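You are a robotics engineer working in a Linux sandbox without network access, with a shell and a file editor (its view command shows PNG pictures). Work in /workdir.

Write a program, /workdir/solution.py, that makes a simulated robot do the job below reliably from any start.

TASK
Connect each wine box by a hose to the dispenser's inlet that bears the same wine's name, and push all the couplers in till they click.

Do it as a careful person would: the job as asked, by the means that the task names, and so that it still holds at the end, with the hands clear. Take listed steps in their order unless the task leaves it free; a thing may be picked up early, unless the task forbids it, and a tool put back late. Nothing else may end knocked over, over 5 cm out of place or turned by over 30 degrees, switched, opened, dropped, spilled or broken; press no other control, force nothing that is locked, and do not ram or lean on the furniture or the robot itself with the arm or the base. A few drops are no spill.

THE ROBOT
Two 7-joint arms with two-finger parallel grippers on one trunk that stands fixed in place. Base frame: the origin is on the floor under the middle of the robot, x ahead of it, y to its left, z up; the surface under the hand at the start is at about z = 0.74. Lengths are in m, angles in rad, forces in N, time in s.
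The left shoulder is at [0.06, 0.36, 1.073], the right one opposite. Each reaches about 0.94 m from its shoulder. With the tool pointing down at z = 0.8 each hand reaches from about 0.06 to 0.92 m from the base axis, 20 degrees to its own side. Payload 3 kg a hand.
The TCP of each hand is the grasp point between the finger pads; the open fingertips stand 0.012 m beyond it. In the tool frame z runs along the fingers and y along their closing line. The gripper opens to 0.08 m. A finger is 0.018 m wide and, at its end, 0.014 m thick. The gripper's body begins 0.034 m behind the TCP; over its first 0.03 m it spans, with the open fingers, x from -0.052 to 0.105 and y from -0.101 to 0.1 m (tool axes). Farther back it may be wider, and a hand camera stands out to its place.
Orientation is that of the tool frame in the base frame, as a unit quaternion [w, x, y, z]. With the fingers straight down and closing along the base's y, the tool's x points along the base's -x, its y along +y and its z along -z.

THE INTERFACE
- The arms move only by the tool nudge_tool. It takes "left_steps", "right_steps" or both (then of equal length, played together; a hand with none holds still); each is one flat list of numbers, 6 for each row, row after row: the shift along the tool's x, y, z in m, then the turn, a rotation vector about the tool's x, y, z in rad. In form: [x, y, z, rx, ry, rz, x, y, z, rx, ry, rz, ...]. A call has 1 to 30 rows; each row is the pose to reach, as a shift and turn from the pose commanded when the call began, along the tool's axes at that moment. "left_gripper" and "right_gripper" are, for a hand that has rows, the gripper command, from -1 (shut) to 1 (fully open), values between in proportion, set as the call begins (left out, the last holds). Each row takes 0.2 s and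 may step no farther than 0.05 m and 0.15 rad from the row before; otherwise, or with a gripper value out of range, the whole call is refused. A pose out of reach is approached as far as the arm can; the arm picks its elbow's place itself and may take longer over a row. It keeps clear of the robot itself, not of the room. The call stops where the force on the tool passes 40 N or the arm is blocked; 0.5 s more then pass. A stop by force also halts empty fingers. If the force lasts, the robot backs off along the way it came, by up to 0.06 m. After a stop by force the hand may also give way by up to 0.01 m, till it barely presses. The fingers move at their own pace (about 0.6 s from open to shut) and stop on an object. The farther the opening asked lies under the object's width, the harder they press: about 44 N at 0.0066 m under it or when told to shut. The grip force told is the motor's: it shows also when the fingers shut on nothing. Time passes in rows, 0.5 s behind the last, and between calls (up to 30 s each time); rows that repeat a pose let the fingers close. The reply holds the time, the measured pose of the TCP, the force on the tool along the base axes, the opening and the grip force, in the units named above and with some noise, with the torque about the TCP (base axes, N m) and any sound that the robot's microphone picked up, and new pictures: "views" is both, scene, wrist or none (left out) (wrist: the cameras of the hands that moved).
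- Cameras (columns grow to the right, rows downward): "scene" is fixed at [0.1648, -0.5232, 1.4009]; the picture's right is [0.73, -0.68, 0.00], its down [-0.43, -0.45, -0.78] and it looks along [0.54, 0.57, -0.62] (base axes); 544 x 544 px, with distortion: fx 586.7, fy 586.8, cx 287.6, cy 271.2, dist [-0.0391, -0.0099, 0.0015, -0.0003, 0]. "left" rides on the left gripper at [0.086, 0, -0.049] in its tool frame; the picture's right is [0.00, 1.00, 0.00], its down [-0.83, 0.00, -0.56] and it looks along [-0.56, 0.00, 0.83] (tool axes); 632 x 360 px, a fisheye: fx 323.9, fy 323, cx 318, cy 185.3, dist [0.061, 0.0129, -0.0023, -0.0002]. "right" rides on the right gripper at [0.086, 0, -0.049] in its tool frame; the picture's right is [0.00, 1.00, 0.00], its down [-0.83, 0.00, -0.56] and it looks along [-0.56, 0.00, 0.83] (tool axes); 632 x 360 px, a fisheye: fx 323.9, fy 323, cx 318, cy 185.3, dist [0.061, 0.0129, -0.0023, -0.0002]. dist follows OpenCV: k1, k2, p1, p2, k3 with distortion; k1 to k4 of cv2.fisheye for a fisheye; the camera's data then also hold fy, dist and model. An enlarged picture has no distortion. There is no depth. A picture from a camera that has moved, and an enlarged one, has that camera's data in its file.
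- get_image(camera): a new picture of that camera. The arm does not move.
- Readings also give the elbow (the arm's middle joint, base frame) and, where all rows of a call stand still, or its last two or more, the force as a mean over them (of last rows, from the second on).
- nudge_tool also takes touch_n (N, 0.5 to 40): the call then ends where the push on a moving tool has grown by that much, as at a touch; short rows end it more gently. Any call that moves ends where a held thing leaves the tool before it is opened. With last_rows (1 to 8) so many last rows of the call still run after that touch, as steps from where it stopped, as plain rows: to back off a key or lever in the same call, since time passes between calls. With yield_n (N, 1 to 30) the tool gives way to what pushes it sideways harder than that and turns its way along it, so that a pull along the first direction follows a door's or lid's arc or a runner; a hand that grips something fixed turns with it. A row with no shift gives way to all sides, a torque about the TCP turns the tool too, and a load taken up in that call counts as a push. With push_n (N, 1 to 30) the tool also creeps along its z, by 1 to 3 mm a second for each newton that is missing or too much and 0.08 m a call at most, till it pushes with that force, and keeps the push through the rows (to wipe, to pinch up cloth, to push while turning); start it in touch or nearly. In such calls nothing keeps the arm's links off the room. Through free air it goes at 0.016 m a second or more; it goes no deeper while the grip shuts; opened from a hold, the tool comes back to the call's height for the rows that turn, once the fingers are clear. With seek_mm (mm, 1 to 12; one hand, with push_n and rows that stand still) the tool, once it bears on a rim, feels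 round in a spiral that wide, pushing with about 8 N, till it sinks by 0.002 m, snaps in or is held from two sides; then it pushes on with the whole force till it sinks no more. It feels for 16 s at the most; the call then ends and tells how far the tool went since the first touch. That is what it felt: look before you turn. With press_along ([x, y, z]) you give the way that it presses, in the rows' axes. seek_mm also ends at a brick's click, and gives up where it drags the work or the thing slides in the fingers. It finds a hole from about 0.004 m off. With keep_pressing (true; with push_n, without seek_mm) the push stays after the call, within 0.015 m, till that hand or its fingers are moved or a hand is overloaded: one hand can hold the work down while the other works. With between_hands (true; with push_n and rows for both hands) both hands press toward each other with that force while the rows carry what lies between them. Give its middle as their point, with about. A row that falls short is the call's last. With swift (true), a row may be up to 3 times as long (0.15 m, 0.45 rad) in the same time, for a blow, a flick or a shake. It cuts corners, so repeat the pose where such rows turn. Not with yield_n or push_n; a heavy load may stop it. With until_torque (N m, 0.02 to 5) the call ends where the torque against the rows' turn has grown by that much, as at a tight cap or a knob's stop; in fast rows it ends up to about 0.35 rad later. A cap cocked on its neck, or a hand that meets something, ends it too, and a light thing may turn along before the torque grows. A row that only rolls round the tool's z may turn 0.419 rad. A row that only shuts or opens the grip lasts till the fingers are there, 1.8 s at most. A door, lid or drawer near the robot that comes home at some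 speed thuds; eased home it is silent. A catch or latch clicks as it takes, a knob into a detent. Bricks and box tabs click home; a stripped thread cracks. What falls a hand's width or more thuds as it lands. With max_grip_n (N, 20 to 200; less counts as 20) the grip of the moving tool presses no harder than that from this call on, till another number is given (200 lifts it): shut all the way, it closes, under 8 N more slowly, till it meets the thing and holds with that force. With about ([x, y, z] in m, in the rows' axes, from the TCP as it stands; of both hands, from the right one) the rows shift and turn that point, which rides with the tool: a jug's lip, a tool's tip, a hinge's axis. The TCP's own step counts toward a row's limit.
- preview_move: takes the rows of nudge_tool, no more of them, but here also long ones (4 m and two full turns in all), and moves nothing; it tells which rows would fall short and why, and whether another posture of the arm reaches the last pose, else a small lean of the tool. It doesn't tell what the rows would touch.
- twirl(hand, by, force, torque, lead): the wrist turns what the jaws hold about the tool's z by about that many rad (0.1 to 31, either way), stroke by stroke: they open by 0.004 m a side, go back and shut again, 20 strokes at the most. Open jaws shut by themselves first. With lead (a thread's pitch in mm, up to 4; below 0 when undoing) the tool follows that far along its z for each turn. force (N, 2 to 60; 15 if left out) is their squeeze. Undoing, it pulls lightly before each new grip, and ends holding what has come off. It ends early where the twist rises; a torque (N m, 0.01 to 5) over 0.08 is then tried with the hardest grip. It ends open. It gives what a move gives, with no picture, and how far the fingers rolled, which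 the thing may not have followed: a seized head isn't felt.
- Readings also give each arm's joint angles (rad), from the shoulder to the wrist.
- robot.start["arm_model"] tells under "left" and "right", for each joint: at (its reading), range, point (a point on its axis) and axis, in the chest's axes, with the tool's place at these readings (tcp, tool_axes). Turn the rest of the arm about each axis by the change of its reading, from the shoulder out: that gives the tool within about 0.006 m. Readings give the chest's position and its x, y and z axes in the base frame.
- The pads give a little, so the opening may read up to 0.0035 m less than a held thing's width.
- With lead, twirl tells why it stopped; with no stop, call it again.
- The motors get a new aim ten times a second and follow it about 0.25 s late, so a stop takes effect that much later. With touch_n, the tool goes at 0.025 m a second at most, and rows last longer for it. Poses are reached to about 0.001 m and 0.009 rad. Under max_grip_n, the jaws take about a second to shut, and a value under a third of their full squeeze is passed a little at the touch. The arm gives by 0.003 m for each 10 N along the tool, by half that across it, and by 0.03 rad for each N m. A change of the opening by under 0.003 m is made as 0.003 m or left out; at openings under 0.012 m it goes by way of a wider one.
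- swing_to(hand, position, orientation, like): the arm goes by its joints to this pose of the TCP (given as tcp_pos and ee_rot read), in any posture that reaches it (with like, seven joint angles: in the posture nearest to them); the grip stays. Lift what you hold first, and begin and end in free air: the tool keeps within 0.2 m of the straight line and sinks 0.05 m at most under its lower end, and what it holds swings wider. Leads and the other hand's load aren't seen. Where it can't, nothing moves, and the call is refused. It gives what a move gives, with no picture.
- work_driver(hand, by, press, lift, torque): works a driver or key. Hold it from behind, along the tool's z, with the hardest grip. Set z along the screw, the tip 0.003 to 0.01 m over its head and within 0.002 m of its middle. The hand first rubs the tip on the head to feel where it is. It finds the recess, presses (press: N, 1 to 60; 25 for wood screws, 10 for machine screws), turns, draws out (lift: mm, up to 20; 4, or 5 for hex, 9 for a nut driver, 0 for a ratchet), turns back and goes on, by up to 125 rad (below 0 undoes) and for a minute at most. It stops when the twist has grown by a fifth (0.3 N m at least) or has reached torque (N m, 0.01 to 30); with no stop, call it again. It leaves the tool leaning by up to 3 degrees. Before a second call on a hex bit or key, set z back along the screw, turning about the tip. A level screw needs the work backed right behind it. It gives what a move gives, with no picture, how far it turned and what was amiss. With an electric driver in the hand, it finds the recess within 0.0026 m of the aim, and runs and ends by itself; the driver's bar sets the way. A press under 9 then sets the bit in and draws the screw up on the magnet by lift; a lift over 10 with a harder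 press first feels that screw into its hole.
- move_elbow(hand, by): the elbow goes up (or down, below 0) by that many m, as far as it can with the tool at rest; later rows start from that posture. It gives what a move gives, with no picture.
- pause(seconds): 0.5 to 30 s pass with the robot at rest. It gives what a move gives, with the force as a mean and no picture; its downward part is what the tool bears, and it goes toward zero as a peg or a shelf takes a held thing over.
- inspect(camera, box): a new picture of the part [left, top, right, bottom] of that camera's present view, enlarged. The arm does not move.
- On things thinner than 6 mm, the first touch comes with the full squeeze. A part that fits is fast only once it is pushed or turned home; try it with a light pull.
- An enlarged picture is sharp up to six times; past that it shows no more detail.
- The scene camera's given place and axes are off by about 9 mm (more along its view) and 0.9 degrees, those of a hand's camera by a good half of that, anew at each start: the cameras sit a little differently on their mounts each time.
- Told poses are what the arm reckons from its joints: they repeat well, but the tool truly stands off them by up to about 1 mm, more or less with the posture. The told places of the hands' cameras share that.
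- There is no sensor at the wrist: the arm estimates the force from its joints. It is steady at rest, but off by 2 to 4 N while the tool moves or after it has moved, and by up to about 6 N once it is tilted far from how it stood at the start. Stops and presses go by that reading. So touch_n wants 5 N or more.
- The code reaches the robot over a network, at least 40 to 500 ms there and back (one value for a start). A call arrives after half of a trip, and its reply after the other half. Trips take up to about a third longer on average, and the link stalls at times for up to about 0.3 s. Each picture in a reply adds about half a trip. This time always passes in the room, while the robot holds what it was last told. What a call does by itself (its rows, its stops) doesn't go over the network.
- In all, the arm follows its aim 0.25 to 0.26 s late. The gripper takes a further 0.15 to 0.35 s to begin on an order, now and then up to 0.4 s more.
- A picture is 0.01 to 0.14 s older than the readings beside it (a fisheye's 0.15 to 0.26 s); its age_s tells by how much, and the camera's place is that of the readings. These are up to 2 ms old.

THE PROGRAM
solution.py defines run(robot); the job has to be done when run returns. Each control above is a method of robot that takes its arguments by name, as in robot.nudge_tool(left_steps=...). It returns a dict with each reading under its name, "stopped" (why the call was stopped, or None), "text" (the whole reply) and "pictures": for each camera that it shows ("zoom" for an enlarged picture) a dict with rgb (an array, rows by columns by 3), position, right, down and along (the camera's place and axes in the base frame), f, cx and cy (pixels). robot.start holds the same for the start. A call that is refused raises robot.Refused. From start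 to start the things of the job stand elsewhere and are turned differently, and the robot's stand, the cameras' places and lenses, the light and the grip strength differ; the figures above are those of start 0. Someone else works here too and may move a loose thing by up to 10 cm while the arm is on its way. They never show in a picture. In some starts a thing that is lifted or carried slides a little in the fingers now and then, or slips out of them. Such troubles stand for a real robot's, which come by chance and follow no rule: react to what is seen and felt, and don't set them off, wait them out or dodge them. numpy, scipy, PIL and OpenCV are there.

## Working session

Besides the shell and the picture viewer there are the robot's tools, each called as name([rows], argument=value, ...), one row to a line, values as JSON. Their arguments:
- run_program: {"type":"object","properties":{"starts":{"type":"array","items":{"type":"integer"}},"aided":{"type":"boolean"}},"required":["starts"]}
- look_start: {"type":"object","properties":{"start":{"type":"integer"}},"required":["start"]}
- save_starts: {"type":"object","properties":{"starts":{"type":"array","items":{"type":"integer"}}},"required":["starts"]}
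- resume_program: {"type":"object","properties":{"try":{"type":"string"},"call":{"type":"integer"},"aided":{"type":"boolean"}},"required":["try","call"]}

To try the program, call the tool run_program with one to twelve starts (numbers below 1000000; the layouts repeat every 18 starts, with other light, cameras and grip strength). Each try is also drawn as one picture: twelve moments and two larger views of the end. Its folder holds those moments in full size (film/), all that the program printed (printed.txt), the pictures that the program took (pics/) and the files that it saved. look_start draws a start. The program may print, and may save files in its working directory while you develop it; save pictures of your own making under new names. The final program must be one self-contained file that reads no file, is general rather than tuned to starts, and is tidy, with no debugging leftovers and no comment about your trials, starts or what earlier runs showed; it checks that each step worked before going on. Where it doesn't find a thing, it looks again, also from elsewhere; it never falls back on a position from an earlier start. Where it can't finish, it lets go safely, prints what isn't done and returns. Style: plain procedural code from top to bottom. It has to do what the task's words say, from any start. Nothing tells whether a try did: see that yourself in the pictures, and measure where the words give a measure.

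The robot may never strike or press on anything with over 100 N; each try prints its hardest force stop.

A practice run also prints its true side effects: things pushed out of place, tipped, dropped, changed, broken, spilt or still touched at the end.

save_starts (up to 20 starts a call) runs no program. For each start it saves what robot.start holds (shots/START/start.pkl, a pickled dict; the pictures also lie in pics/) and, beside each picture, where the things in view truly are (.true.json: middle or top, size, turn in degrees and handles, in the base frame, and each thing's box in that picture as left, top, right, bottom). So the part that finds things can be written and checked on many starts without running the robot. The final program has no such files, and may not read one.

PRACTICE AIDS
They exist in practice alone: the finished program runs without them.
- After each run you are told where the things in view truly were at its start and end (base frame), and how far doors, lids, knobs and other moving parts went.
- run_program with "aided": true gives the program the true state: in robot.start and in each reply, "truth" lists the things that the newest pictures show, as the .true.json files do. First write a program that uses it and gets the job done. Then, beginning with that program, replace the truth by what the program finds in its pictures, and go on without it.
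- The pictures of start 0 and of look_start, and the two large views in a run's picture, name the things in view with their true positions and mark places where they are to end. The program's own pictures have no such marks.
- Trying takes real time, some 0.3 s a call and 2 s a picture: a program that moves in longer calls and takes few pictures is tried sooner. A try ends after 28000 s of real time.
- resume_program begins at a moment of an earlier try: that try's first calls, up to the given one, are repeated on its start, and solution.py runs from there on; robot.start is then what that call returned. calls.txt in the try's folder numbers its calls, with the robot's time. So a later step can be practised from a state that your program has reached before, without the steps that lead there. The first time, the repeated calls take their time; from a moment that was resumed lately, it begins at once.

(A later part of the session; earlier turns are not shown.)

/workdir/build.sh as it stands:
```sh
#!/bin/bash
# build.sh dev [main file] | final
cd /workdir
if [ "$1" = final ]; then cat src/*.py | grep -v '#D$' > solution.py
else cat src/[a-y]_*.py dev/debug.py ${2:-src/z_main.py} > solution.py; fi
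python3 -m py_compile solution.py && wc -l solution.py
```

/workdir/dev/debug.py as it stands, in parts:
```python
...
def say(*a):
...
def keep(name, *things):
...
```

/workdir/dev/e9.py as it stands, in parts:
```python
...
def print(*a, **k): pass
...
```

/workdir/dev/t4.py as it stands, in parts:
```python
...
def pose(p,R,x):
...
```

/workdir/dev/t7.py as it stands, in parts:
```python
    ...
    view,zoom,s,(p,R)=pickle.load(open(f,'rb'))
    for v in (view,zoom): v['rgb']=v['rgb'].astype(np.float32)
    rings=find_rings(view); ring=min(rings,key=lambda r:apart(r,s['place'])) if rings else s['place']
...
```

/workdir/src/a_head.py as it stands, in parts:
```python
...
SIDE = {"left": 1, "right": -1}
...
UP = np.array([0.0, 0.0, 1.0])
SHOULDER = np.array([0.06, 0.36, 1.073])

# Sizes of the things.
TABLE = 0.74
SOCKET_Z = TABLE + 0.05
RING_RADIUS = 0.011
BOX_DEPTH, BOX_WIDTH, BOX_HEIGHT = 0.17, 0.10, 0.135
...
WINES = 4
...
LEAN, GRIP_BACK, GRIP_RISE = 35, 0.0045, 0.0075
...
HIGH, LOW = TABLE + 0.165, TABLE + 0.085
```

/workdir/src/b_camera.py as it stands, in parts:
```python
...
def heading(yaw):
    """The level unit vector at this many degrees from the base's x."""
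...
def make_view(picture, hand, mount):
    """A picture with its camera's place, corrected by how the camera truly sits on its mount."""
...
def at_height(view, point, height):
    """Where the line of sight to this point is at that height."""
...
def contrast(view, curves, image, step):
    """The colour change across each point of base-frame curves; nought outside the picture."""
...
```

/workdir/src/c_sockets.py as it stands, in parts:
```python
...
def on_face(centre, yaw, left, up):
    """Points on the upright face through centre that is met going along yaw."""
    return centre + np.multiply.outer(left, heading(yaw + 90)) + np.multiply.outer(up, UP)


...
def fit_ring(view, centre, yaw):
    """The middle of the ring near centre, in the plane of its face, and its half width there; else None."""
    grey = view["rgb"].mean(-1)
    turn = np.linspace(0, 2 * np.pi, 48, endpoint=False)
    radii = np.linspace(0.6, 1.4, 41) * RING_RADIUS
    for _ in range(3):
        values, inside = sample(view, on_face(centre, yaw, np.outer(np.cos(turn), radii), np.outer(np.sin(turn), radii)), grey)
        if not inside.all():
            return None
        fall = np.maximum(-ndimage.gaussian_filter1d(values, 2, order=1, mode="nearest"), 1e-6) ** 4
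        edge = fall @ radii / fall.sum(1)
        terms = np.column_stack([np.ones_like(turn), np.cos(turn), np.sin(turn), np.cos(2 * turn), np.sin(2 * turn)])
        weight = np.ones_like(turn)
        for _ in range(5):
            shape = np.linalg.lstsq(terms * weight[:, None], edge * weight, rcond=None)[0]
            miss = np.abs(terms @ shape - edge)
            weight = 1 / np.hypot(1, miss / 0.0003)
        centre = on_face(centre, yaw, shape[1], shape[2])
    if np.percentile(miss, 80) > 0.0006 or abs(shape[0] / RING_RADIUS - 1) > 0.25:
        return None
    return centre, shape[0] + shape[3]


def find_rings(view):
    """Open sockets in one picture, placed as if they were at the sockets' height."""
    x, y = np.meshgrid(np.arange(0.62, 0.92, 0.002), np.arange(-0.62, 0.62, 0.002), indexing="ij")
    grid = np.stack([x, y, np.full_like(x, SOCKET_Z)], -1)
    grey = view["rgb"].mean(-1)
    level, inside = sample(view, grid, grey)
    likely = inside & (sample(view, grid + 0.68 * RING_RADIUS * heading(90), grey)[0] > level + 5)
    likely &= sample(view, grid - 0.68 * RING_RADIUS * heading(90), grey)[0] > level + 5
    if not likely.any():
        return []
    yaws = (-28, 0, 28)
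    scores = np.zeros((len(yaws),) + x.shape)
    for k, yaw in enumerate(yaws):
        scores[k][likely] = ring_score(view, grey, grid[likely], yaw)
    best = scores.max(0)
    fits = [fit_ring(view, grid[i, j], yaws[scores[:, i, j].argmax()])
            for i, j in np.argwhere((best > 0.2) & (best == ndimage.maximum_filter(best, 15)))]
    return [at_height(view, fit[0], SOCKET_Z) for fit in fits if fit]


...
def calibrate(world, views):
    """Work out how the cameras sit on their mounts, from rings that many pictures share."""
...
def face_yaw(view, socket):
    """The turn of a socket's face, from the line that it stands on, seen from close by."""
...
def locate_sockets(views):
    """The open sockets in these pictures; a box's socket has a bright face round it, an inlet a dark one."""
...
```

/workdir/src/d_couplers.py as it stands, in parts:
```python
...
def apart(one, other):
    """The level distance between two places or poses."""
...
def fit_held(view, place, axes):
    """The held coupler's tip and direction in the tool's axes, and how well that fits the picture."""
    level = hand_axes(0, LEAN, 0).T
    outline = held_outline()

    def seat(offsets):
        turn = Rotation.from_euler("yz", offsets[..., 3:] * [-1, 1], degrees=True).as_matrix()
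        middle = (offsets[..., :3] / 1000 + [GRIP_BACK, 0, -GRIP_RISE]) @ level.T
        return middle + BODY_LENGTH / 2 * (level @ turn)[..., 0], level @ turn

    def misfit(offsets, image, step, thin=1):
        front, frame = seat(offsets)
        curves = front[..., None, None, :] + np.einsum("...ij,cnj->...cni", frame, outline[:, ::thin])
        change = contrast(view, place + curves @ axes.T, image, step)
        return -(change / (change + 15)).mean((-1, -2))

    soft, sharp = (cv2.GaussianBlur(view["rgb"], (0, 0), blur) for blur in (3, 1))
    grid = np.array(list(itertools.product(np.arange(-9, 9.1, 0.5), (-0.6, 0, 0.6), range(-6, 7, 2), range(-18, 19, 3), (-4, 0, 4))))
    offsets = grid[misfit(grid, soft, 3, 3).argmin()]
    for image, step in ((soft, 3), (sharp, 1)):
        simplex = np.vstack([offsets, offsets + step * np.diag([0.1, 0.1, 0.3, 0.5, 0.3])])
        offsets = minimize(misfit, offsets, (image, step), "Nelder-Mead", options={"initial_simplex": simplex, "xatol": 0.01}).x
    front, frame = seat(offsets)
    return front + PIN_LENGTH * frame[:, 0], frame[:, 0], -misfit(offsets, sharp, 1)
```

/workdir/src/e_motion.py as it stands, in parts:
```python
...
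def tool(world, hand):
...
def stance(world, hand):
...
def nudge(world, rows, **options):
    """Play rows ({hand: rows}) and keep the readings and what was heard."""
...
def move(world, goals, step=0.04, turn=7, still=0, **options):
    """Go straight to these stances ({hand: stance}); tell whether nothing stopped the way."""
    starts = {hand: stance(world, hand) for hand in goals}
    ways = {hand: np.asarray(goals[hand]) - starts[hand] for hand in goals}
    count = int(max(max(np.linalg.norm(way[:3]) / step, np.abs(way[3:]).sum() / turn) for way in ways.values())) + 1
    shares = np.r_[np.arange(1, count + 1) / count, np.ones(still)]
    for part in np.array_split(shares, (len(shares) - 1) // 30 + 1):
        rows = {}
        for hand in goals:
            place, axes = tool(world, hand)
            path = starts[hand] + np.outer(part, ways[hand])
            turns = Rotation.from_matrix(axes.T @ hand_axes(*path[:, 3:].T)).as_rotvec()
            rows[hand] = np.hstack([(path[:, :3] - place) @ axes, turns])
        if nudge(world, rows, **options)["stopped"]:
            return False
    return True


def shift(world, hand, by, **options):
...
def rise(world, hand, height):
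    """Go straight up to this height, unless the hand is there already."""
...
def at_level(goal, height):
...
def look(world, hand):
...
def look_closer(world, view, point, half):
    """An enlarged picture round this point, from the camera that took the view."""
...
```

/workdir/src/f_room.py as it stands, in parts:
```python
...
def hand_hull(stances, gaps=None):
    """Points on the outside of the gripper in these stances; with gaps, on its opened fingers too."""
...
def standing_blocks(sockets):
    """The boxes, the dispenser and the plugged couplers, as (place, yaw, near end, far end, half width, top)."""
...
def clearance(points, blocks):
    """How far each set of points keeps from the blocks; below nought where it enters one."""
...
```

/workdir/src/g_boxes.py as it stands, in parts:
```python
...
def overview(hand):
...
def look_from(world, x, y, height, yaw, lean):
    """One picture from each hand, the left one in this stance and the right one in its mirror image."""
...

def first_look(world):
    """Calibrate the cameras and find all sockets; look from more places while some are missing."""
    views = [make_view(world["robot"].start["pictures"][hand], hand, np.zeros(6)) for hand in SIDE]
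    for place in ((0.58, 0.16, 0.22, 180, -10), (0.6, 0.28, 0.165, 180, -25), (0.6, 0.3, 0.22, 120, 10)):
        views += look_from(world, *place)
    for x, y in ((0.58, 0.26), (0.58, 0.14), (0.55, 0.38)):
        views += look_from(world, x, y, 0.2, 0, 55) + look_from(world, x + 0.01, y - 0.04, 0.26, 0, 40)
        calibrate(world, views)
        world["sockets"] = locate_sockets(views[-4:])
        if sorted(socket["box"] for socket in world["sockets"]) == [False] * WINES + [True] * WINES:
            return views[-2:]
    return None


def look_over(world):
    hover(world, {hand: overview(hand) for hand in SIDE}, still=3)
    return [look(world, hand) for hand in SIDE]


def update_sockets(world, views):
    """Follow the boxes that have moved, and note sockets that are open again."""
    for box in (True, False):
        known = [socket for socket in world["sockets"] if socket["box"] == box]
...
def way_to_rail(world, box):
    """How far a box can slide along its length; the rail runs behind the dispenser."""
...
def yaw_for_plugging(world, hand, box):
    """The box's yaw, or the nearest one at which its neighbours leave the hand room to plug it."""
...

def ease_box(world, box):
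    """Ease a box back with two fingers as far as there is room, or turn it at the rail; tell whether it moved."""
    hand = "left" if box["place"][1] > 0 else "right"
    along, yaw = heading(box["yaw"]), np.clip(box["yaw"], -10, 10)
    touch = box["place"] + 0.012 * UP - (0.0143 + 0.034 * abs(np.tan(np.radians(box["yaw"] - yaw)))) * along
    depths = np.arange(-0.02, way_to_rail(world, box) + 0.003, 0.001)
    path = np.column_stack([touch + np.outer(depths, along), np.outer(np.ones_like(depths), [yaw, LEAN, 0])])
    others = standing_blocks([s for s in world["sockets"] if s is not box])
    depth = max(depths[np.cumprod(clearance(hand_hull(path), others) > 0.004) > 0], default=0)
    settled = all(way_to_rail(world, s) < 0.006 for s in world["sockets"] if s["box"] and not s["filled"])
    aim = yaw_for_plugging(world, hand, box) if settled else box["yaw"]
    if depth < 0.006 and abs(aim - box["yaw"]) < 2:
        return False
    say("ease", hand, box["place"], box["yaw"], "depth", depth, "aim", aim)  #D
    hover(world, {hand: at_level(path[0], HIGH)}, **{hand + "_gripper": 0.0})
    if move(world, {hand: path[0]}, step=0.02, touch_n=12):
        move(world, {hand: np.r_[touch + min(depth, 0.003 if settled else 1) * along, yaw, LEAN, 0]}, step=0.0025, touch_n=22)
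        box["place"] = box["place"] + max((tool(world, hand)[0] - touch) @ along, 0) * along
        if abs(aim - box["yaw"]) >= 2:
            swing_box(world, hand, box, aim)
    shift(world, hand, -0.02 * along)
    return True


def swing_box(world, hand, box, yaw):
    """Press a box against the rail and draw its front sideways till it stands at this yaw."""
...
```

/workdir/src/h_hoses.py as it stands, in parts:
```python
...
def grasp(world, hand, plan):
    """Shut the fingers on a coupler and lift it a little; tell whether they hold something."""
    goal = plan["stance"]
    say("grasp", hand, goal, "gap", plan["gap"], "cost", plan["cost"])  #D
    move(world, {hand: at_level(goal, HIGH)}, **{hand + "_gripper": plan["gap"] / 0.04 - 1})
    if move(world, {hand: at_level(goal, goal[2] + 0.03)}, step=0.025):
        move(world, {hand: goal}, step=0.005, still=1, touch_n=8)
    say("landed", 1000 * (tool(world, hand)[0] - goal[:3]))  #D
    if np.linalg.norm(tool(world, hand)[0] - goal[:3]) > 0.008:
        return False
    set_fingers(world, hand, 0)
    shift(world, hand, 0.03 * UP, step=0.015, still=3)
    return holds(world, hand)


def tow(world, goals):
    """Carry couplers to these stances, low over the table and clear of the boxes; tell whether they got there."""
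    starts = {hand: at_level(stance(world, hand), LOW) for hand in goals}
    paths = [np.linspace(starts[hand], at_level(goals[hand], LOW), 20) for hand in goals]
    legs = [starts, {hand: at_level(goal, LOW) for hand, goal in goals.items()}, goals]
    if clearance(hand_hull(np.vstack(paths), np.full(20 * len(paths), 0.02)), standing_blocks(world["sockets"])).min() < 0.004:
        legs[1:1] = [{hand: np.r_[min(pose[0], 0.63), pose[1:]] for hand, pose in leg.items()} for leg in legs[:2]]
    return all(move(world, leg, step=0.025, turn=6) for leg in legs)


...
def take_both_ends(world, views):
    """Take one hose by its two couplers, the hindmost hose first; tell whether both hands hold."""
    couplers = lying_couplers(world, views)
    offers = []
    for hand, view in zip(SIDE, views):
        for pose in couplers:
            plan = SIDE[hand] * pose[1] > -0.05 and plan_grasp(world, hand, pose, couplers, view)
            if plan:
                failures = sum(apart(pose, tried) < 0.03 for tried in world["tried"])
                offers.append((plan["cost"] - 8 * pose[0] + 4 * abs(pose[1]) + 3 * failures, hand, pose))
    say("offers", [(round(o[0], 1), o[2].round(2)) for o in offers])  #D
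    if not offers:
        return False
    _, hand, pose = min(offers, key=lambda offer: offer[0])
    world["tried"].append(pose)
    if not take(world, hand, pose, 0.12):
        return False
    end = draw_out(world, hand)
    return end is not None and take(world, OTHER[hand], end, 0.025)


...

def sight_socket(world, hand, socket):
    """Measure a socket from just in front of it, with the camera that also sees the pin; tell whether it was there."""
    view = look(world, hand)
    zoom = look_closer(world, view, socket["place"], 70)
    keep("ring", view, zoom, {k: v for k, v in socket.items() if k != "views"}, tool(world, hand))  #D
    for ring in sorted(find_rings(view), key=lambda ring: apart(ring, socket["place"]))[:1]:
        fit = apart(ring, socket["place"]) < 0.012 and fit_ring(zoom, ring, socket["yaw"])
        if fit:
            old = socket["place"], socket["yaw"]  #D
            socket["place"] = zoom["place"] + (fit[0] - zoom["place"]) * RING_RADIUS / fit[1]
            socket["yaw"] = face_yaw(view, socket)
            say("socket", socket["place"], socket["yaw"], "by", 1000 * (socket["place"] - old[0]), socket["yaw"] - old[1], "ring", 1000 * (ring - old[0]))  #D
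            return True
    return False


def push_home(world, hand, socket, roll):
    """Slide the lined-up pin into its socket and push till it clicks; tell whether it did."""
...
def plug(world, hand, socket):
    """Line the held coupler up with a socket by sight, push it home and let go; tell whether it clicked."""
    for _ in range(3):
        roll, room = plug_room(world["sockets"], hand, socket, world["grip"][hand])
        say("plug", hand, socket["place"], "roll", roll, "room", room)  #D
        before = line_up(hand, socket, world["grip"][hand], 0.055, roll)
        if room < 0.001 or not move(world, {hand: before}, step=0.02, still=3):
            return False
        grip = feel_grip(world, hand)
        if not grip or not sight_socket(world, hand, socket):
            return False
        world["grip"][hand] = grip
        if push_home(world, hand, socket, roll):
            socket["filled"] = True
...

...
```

View /workdir/v/m.png

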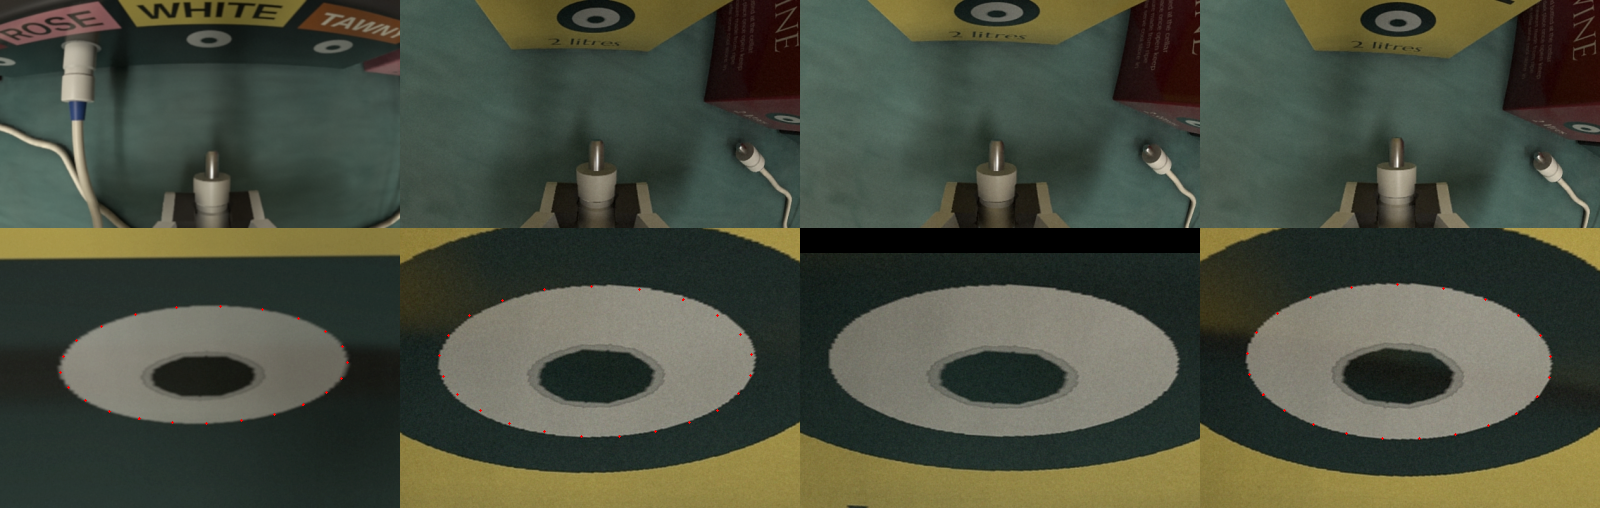

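```bash
cd /workdir; cat > dev/t.py <<'E'
exec(open('/workdir/dev/data.py').read())
def fit_mouth(view, place, yaw, T=0.002):
    eye = view["place"] - place
    near = np.arctan2(eye[2], eye @ heading(yaw + 90)) + np.linspace(-1.45, 1.45, 40)
    rim = np.array([on_face(depth * heading(yaw), yaw, RING_RADIUS * np.cos(turn), RING_RADIUS * np.sin(turn)) for depth, turn in ((T, near), (0, near + np.pi))])
    def misfit(offset, image, step):
        return -contrast(view, place + offset @ view["axes"] * 0.001 + rim, image, step).mean()
    offset = np.zeros(3)
    for step in (12, 4, 1.5):
        image = cv2.GaussianBlur(view["rgb"], (0, 0), step)
        best = minimize(misfit, offset, (image, step), "Nelder-Mead", options={"initial_simplex": np.vstack([offset, offset + np.diag([0.05, 0.05, 0.3]) * step]), "xatol": 0.005})
        offset = best.x
    return place + offset @ view["axes"] * 0.001, -best.fun
for f in sorted(glob.glob('runs/0[12]*/ring*.pkl')):
    view,zoom,s,(p,R)=pickle.load(open(f,'rb'))
    for v in (view,zoom): v['rgb']=v['rgb'].astype(np.float32)
    yaw=face_yaw(view,s)
    r=[fit_mouth(zoom,s['place'],yaw,T) for T in (.001,.0015,.002,.0025)]
    print(f[5:],yaw,[round(b,1) for a,b in r],(1000*r[1][0]).round(2),(1000*r[2][0]).round(2),[round(fit_mouth(zoom,s['place'],yaw+d,.0015)[1],1) for d in (-4,-2,0,2,4)])
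E
python3 dev/t.py | sed 's/np.float32//g'
```

```text
019_start14/ring004.pkl 0.0 [np.float64(48.8), np.float64(42.6), np.float64(38.9), np.float64(36.2)] [793.02  84.69 778.67] [794.77  84.59 774.26] [np.float64(38.1), np.float64(34.6), np.float64(42.6), np.float64(35.3), np.float64(29.7)]
019_start14/ring006.pkl -1.0 [np.float64(56.1), np.float64(49.2), np.float64(45.0), np.float64(42.3)] [ 794.51 -184.82  778.88] [ 796.51 -184.79  774.08] [np.float64(35.4), np.float64(42.4), np.float64(49.2), np.float64(41.0), np.float64(35.0)]
020_start3/ring004.pkl 0.0 [np.float64(50.1), np.float64(43.0), np.float64(39.2), np.float64(36.3)] [793.26  84.69 780.77] [795.05  84.73 776.68] [np.float64(33.0), np.float64(36.0), np.float64(43.0), np.float64(36.5), np.float64(31.5)]
020_start3/ring006.pkl 0.0 [np.float64(47.8), np.float64(42.7), np.float64(39.5), np.float64(34.2)] [ 791.48 -175.82  777.04] [ 793.4  -176.01  771.65] [np.float64(31.7), np.float64(37.2), np.float64(42.7), np.float64(36.1), np.float64(30.8)]
020_start3/ring010.pkl 0.0 [np.float64(44.9), np.float64(39.9), np.float64(36.5), np.float64(34.8)] [794.    14.38 777.99] [795.71  14.08 773.26] [np.float64(35.2), np.float64(36.8), np.float64(39.9), np.float64(32.8), np.float64(28.7)]
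020_start3/ring012.pkl 20.5 [np.float64(54.4), np.float64(46.9), np.float64(42.7), np.float64(43.1)] [788.5  419.66 779.52] [790.47 419.19 775.54] [np.float64(34.6), np.float64(36.0), np.float64(46.9), np.float64(43.3), np.float64(38.5)]
020_start3/ring014.pkl 20.5 [np.float64(51.0), np.float64(43.8), np.float64(40.0), np.float64(51.7)] [788.03 419.75 778.79] [789.72 419.9  774.2 ] [np.float64(32.6), np.float64(34.6), np.float64(43.8), np.float64(40.3), np.float64(35.8)]
020_start3/ring017.pkl 20.5 [np.float64(58.4), np.float64(51.5), np.float64(47.0), np.float64(43.6)] [788.33 419.65 780.9 ] [790.34 419.54 776.92] [np.float64(36.0), np.float64(38.5), np.float64(51.5), np.float64(45.9), np.float64(41.2)]
```

```bash
cd /workdir; sed -i 's/for T in (.001,.0015,.002,.0025)/for T in (-.0002,0,.0002,.0004,.0006)/; s/yaw+d,.0015/yaw+d,.0001/; s/for d in (-4,-2,0,2,4)/for d in (-1,-.5,0,.5,1)/; s/-best.fun/float(-best.fun)/' dev/t.py; python3 dev/t.py
```

```text
019_start14/ring004.pkl 0.0 [62.0, 65.6, 65.5, 62.5, 57.1] [788.23  84.87 790.85] [788.62  84.84 789.77] [54.8, 62.9, 66.2, 63.8, 57.0]
019_start14/ring006.pkl -1.0 [69.9, 74.5, 74.6, 70.9, 65.3] [ 789.62 -184.66  790.89] [ 790.07 -184.69  789.72] [61.4, 70.3, 75.1, 73.7, 66.6]
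020_start3/ring004.pkl 0.0 [66.4, 70.5, 70.1, 65.5, 59.4] [788.94  84.41 790.95] [789.34  84.42 789.97] [57.4, 66.8, 71.1, 67.6, 58.0]
020_start3/ring006.pkl 0.0 [65.1, 68.3, 66.3, 61.1, 55.7] [ 786.74 -175.09  790.65] [ 787.1  -175.16  789.51] [57.4, 65.1, 67.8, 64.6, 56.4]
020_start3/ring010.pkl 0.0 [59.1, 61.6, 60.5, 56.7, 51.9] [789.22  14.61 791.41] [789.57  14.57 790.31] [52.6, 59.1, 61.5, 58.8, 51.9]
020_start3/ring012.pkl 20.5 [73.1, 79.1, 77.5, 70.9, 64.3] [783.6  420.1  790.38] [784.02 420.05 789.4 ] [65.1, 76.0, 79.3, 73.2, 60.3]
020_start3/ring014.pkl 20.5 [66.8, 75.1, 74.0, 66.7, 60.5] [783.55 419.87 790.66] [783.91 419.85 789.62] [58.1, 71.3, 75.8, 68.3, 54.2]
020_start3/ring017.pkl 20.5 [78.4, 84.0, 82.3, 76.0, 69.2] [783.42 420.06 790.83] [783.84 420.03 789.91] [70.2, 81.0, 84.1, 78.8, 67.1]
```

```bash
cd /workdir; ls runs/020_start3/pics | wc -l; ls runs/020_start3/pics | tail -70 | grep png | tr '\n' ' '; cat dev/mont.py
```

```text
132
157_zoom.png 158_right.png 159_zoom.png 169_left.png 170_right.png 173_right.png 179_zoom.png 181_left.png 184_left.png 186_left.png 188_left.png 195_zoom.png 203_zoom.png 204_right.png 205_zoom.png 218_zoom.png 219_left.png 220_zoom.png 226_zoom.png 227_left.png 228_zoom.png 237_left.png 239_left.png 245_zoom.png 251_zoom.png 252_left.png 253_zoom.png 263_left.png 264_right.png 266_right.png 272_zoom.png 274_left.png 276_left.png 279_left.png 281_left.png import sys, glob, os
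from PIL import Image
# mont.py out cols scale files...
out, cols, scale = sys.argv[1], int(sys.argv[2]), float(sys.argv[3])
ims=[Image.open(f).convert('RGB') for f in sys.argv[4:]]
ims=[i.resize((int(i.width*scale),int(i.height*scale)),Image.LANCZOS) for i in ims]
rows=[ims[i:i+cols] for i in range(0,len(ims),cols)]
W=max(sum(i.width for i in r) for r in rows); H=sum(max(i.height for i in r) for r in rows)
M=Image.new('RGB',(W,H)); y=0
for r in rows:
    x=0
    for i in r: M.paste(i,(x,y)); x+=i.width
    y+=max(i.height for i in r)
M.save(out)
```

```bash
cd /workdir/runs/020_start3/pics; python3 /workdir/dev/mont.py /workdir/v/m.png 2 1 169_left.png 170_right.png 263_left.png 264_right.png
```

```text
(no output)
```

View /workdir/v/m.png

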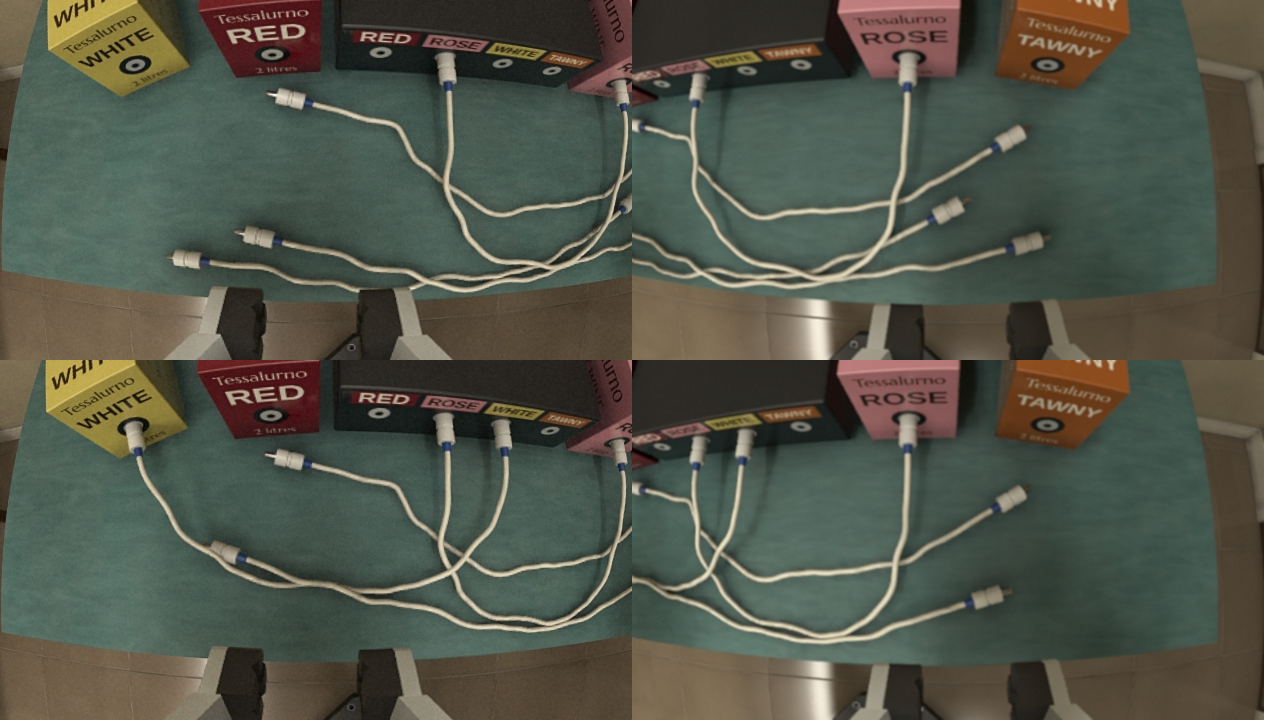

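```bash
cd /workdir/runs/020_start3/pics; ls | grep -E '^1[0-6].*(left|right).png' | tr '\n' ' '; python3 /workdir/dev/mont.py /workdir/v/m.png 3 0.8 $(ls | grep -E '^1[0-6].*(left|right).png' | tail -10 | head -6)
```

```text
106_left.png 107_right.png 110_right.png 119_left.png 121_left.png 123_left.png 126_left.png 142_left.png 158_right.png 169_left.png 
```

View /workdir/v/m.png

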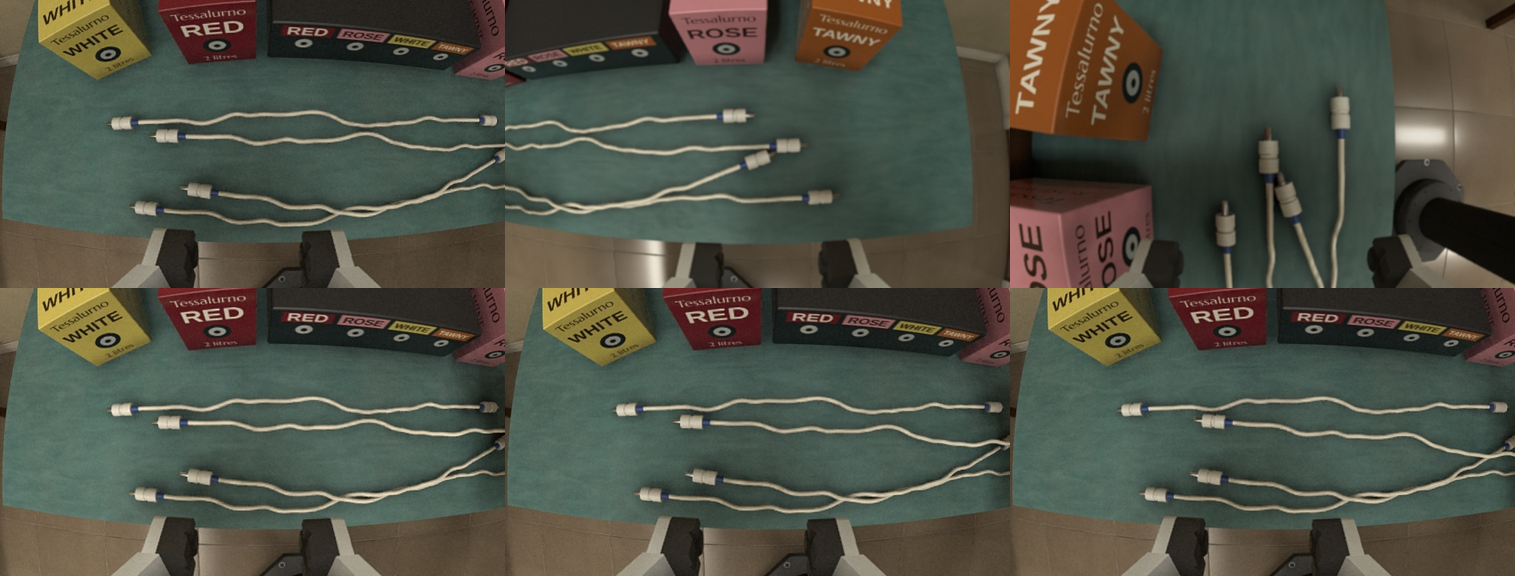

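```bash
cd /workdir; cat > dev/ed.py <<'E'
import re
def sub(f, old, new):
    p = '/workdir/src/' + f; s = open(p).read()
    assert s.count(old) == 1, (f, s.count(old), old[:60])
    open(p, 'w').write(s.replace(old, new))
def put(f, name, new):
    """replace a whole top-level function (new may be empty)"""
    p = '/workdir/src/' + f; s = open(p).read()
    m = re.search(r'^def %s\(.*?(?=^def |^# ---|\Z)' % name, s, re.S | re.M)
    assert m, name
    tail = s[m.end():]
    new = new.strip('\n')
    s = s[:m.start()] + (new + '\n\n\n' if new else '') + tail
    open(p, 'w').write(s.rstrip('\n') + '\n')
E
python3 - <<'E'
exec(open('/workdir/dev/ed.py').read())
sub('a_head.py','RING_RADIUS = 0.011','RING_RADIUS = 0.01105')
sub('a_head.py','SHOULDER = np.array([0.06, 0.36, 1.073])\n','SHOULDER = np.array([0.06, 0.36, 1.073])\nELBOW_OUT = [-1.3, 0.9, 1.5, 2.43, -1.85, 0.9, -1.7]  # joint angles that keep the wrist well bent\n')
sub('c_sockets.py','in the plane of its face, and its half width there; else None.','in the plane of its face; None where there is no ring.')
sub('c_sockets.py','    return centre, shape[0] + shape[3]','    return centre')
sub('c_sockets.py','    return [at_height(view, fit[0], SOCKET_Z) for fit in fits if fit]','    return [at_height(view, fit, SOCKET_Z) for fit in fits if fit is not None]')
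put('c_sockets.py','face_yaw','''
def fit_mouth(view, place, yaw):
    """The place and yaw of the ring that fills an enlarged picture, and how sharply it stands out."""
    turn = np.linspace(0, 2 * np.pi, 80, endpoint=False)

    def misfit(offsets, image, step):
        middle = place + offsets[:3] @ view["axes"] / 1000
        rim = on_face(middle, yaw + offsets[3], RING_RADIUS * np.cos(turn), RING_RADIUS * np.sin(turn))
        return -contrast(view, rim, image, step).mean()

    offsets = np.zeros(4)
    for step in (12, 4, 1.5):
        image = cv2.GaussianBlur(view["rgb"], (0, 0), step)
        offsets = descend(misfit, offsets, step * np.array([0.05, 0.05, 0.3, 0.3]), image, step)
    sharpness = misfit(offsets, image, step) / min(misfit(offsets, image, 12), -1)
    return place + offsets[:3] @ view["axes"] / 1000, yaw + offsets[3], sharpness
''')
open('/workdir/src/b_camera.py','a').write('''

def descend(misfit, guess, steps, *fixed):
    """The least misfit near a guess, sought with first steps of these sizes."""
    options = {"initial_simplex": np.vstack([guess, guess + np.diag(steps)]), "xatol": 0.01}
    return minimize(misfit, guess, fixed, "Nelder-Mead", options=options).x
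''')
sub('d_couplers.py','''        simplex = np.vstack([offsets, offsets + step * np.diag([0.1, 0.1, 0.3, 0.5, 0.3])])
        offsets = minimize(misfit, offsets, (image, step), "Nelder-Mead", options={"initial_simplex": simplex, "xatol": 0.01}).x
''','''        offsets = descend(misfit, offsets, step * np.array([0.1, 0.1, 0.3, 0.5, 0.3]), image, step)
''')
sub('e_motion.py','''        if nudge(world, rows, **options)["stopped"]:
            return False
''','''        if nudge(world, rows, **options)["stopped"]:
            return False
        if any(np.linalg.norm(tool(world, hand)[0] - (starts[hand] + part[-1] * ways[hand])[:3]) > 0.012 for hand in goals):
            return False
''')
put('e_motion.py','hover','''
def bend_wrist(world, hand):
    """Lower the elbow outward before the wrist gets so straight that it would flip over."""
    joints = world["now"][hand + "_joint angles"]
    if 0 < joints[5] < 0.4 and joints[4] < -1:
        world["now"] = {**world["now"], **world["robot"].move_elbow(hand=hand, by=-0.04)}
        say("elbow", hand, np.array(joints), np.array(world["now"][hand + "_joint angles"]))  #D


def reset_posture(world, hand):
    """Swing an empty arm that stands high in free air to its best posture, with the hand ending where it is."""
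    now = world["now"]
    if now[hand + "_joint angles"][5] < 0.55 and now[hand + "_tcp_pos"][2] > HIGH + 0.06:
        reply = world["robot"].swing_to(hand=hand, position=list(now[hand + "_tcp_pos"]), orientation=list(now[hand + "_ee_rot"]), like=ELBOW_OUT)
        world["now"] = {**now, **reply}
        say("swing", hand, np.array(now[hand + "_joint angles"]), np.array(world["now"][hand + "_joint angles"]))  #D


def hover(world, goals, **options):
    """Take empty hands to these stances by a way that leads over the boxes."""
    for hand in goals:
        rise(world, hand, HIGH)
        bend_wrist(world, hand)
    return move(world, goals, **options)
''')
put('g_boxes.py','look_over','''
def look_over(world):
    hover(world, {hand: overview(hand) for hand in SIDE})
    for hand in SIDE:
        reset_posture(world, hand)
    move(world, {hand: overview(hand) for hand in SIDE}, still=3)
    return [look(world, hand) for hand in SIDE]
''')
put('g_boxes.py','first_look','''
def first_look(world):
    """Calibrate the cameras and find all sockets, looking from more places while some are missing."""
    views = [make_view(world["robot"].start["pictures"][hand], hand, np.zeros(6)) for hand in SIDE]
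    for place in ((0.58, 0.16, 0.22, 180, -10), (0.6, 0.28, 0.165, 180, -25), (0.6, 0.3, 0.22, 120, 10)):
        views += look_from(world, *place)
    for x, y in ((0.58, 0.26), (0.58, 0.15), (0.55, 0.36)):
        views += look_over(world) + look_from(world, x, y, 0.2, 0, 55)
        calibrate(world, views)
        world["sockets"] = locate_sockets(views[-4:])
        if sorted(socket["box"] for socket in world["sockets"]) == [False] * WINES + [True] * WINES:
            return views[-4:-2]
    return None
''')
put('g_boxes.py','ease_box','''
def ease_box(world, box):
    """Ease a box back with two fingers as far as there is room, or turn it at the rail; tell whether it was due."""
    hand = "left" if box["place"][1] > 0 else "right"
    along, yaw = heading(box["yaw"]), np.clip(box["yaw"], -10, 10)
    touch = box["place"] + 0.012 * UP - (0.013 + 0.034 * abs(np.tan(np.radians(box["yaw"] - yaw)))) * along
    depths = np.arange(-0.02, max(way_to_rail(world, box), 0) + 0.001, 0.001)
    path = np.column_stack([touch + np.outer(depths, along), np.outer(np.ones_like(depths), [yaw, LEAN, 0])])
    others = standing_blocks([s for s in world["sockets"] if s is not box])
    depth = max(depths[np.cumprod(clearance(hand_hull(path), others) > 0.005) > 0], default=-1)
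    settled = all(way_to_rail(world, s) < 0.006 for s in world["sockets"] if s["box"] and not s["filled"])
    aim = yaw_for_plugging(world, hand, box) if settled and depth > -0.002 else box["yaw"]
    if depth < 0.005 and aim == box["yaw"]:
        return False
    say("ease", hand, box["place"], box["yaw"], "depth", depth, "aim", aim)  #D
    hover(world, {hand: at_level(path[0], HIGH)}, **{hand + "_gripper": 0.0})
    if move(world, {hand: at_level(path[0], TABLE + BOX_HEIGHT)}) and move(world, {hand: path[0]}, step=0.02, touch_n=12):
        move(world, {hand: np.r_[touch + (depth + 0.002) * along, yaw, LEAN, 0]}, step=0.003, touch_n=22)
        box["place"] = box["place"] + np.clip((tool(world, hand)[0] - touch) @ along, 0, max(depth, 0)) * along
        if aim != box["yaw"]:
            swing_box(world, hand, box, aim)
    shift(world, hand, -0.02 * along)
    return True
''')
put('h_hoses.py','sight_socket','''
def sight_socket(world, hand, socket):
    """Measure a socket from just in front of it, with the camera that also sees the pin; tell whether it was there."""
    view = look(world, hand)
    rings = [ring for ring in find_rings(view) if apart(ring, socket["place"]) < 0.015]
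    if not rings:
        keep("noring", view)  #D
        return False
    zoom = look_closer(world, view, rings[0], 70)
    keep("ring", view, zoom, {k: v for k, v in socket.items() if k != "views"}, tool(world, hand))  #D
    place, yaw, sharpness = fit_mouth(zoom, rings[0], socket["yaw"])
    say("socket", place, yaw, "by", 1000 * (place - socket["place"]), yaw - socket["yaw"], "sharp", sharpness)  #D
    if sharpness < 0.3 or abs(place[2] - SOCKET_Z) > 0.004:
        return False
    socket.update(place=place, yaw=yaw)
    return True
''')
sub('h_hoses.py','world["grip"][hand], 0.055, roll)','world["grip"][hand], 0.042, roll)')
sub('h_hoses.py','plan["cost"] - 8 * pose[0] + 4 * abs(pose[1])','plan["cost"] - 30 * pose[0] + 4 * abs(pose[1])')
sub('h_hoses.py','''    starts = {hand: at_level(stance(world, hand), LOW) for hand in goals}
''','''    for hand in goals:
        bend_wrist(world, hand)
    starts = {hand: at_level(stance(world, hand), LOW) for hand in goals}
''')
sub('h_hoses.py','''    if move(world, {hand: at_level(goal, goal[2] + 0.03)}, step=0.025):''','''    if move(world, {hand: at_level(goal, goal[2] + 0.025)}, step=0.025):''')
E
sed -i 's/say("offers".*/say("offers", [(round(o[0], 1), (100 * o[2][:2]).round().astype(int).tolist()) for o in sorted(offers, key=lambda o: o[0])])  #D/' src/h_hoses.py
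cat > log.sh <<'E'
#!/bin/bash
# log.sh run start [all]: the log without the routine lines
f=/workdir/runs/$1_start$2/log.txt
sed -E 's/stopped in row.*hand\): the force on the tool changed.*/touch/; s/np.float64//g' $f | { if [ -n "$3" ]; then cat; else grep -vE "touch$|heard: snap\] \[\]|look down|offers|swing|elbow|^ *[0-9]+ (plug|socket|landed|drawn|slid)"; fi; } | cut -c1-${W:-170}
E
chmod +x log.sh; ./build.sh dev
```

```text
1045 solution.py
```

run_program(starts=[14,3])

```text
start 14: the program ran to its end; ended at 651 s after 420 calls; force stops 4, the hardest at 68 N; side effects: wine hose0 a on the floor; wine hose0 b on the floor; picture: runs/022_start14/film.png
truly, at the start (base frame, m): wine hose middle [0.563, 0.082, 0.744]; hose coupler middle [0.565, 0.378, 0.749], turned 0.0 degrees; hose coupler middle [0.561, -0.215, 0.749], turned 0.0 degrees; wine hose middle [0.605, -0.036, 0.744]; hose coupler middle [0.63, 0.259, 0.749], turned -5.0 degrees; hose coupler middle [0.581, -0.332, 0.749], turned -5.0 degrees; wine hose middle [0.66, -0.08, 0.744]; hose coupler middle [0.681, 0.216, 0.749], turned -4.0 degrees; hose coupler middle [0.64, -0.376, 0.749], turned -4.0 degrees; wine hose middle [0.699, 0.061, 0.744]; hose coupler middle [0.708, 0.358, 0.749], turned -2.0 degrees; hose coupler middle [0.69, -0.235, 0.749], turned -2.0 degrees
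truly, at the end (base frame, m): wine hose middle [0.466, -0.158, 0.005]; hose coupler middle [0.488, -0.454, 0.01], turned 15.0 degrees; hose coupler middle [0.432, 0.137, 0.01], turned 23.0 degrees; wine hose middle [0.64, -0.176, 0.764]; hose coupler middle [0.775, -0.054, 0.79], turned -93.0 degrees; hose coupler middle [0.776, -0.31, 0.79], turned 95.0 degrees; wine hose middle [0.657, 0.117, 0.782]; hose coupler middle [0.709, 0.352, 0.79], turned 89.0 degrees; hose coupler middle [0.775, 0.014, 0.79], turned 95.0 degrees; wine hose middle [0.686, -0.048, 0.772]; hose coupler middle [0.778, 0.171, 0.753], turned -165.0 degrees; hose coupler middle [0.777, -0.184, 0.79], turned 93.0 degrees; white wine box middle [0.801, 0.389, 0.807], turned -69.0 degrees; rose wine box middle [0.875, -0.185, 0.807], turned -91.0 degrees; red wine box middle [0.873, 0.276, 0.807], turned -87.0 degrees; tawny wine box middle [0.874, -0.306, 0.807], turned -88.0 degrees
Not done: 3 sockets are still open.

start 3: the program ran to its end; ended at 567 s after 311 calls; force stops 0; side effects: none; picture: runs/022_start3/film.png
truly, at the start (base frame, m): wine hose middle [0.586, -0.004, 0.745]; hose coupler middle [0.602, 0.291, 0.749], turned -8.0 degrees; hose coupler middle [0.596, -0.299, 0.749], turned 2.0 degrees; wine hose middle [0.582, 0.071, 0.746]; hose coupler middle [0.575, 0.365, 0.749], turned -3.0 degrees; hose coupler middle [0.648, -0.216, 0.749], turned 20.0 degrees; wine hose middle [0.668, 0.04, 0.744]; hose coupler middle [0.675, 0.337, 0.749], turned -1.0 degrees; hose coupler middle [0.666, -0.257, 0.749], turned 2.0 degrees; wine hose middle [0.701, 0.111, 0.744]; hose coupler middle [0.694, 0.408, 0.749], turned 1.0 degrees; hose coupler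 middle [0.708, -0.185, 0.749], turned 1.0 degrees; tawny wine box middle [0.817, -0.323, 0.807], turned -98.0 degrees; rose wine box middle [0.87, -0.175, 0.807], turned -90.0 degrees
truly, at the end (base frame, m): wine hose middle [0.695, 0.259, 0.76]; hose coupler middle [0.765, 0.524, 0.749], turned -31.0 degrees; hose coupler middle [0.776, 0.016, 0.79], turned 87.0 degrees; wine hose middle [0.571, -0.137, 0.744]; hose coupler middle [0.654, 0.134, 0.749], turned -33.0 degrees; hose coupler middle [0.588, -0.428, 0.749], turned 10.0 degrees; wine hose middle [0.567, 0.121, 0.746]; hose coupler middle [0.755, 0.276, 0.75], turned 100.0 degrees; hose coupler middle [0.574, -0.14, 0.749], turned 9.0 degrees; wine hose middle [0.634, -0.039, 0.762]; hose coupler middle [0.776, 0.085, 0.79], turned -88.0 degrees; hose coupler middle [0.777, -0.175, 0.789], turned 95.0 degrees; red wine box middle [0.873, 0.271, 0.807], turned -86.0 degrees; rose wine box middle [0.876, -0.175, 0.807], turned -90.0 degrees; tawny wine box middle [0.87, -0.33, 0.807], turned -98.0 degrees; white wine box middle [0.864, 0.451, 0.807], turned -70.0 degrees
Not done: 5 sockets are still open.
```

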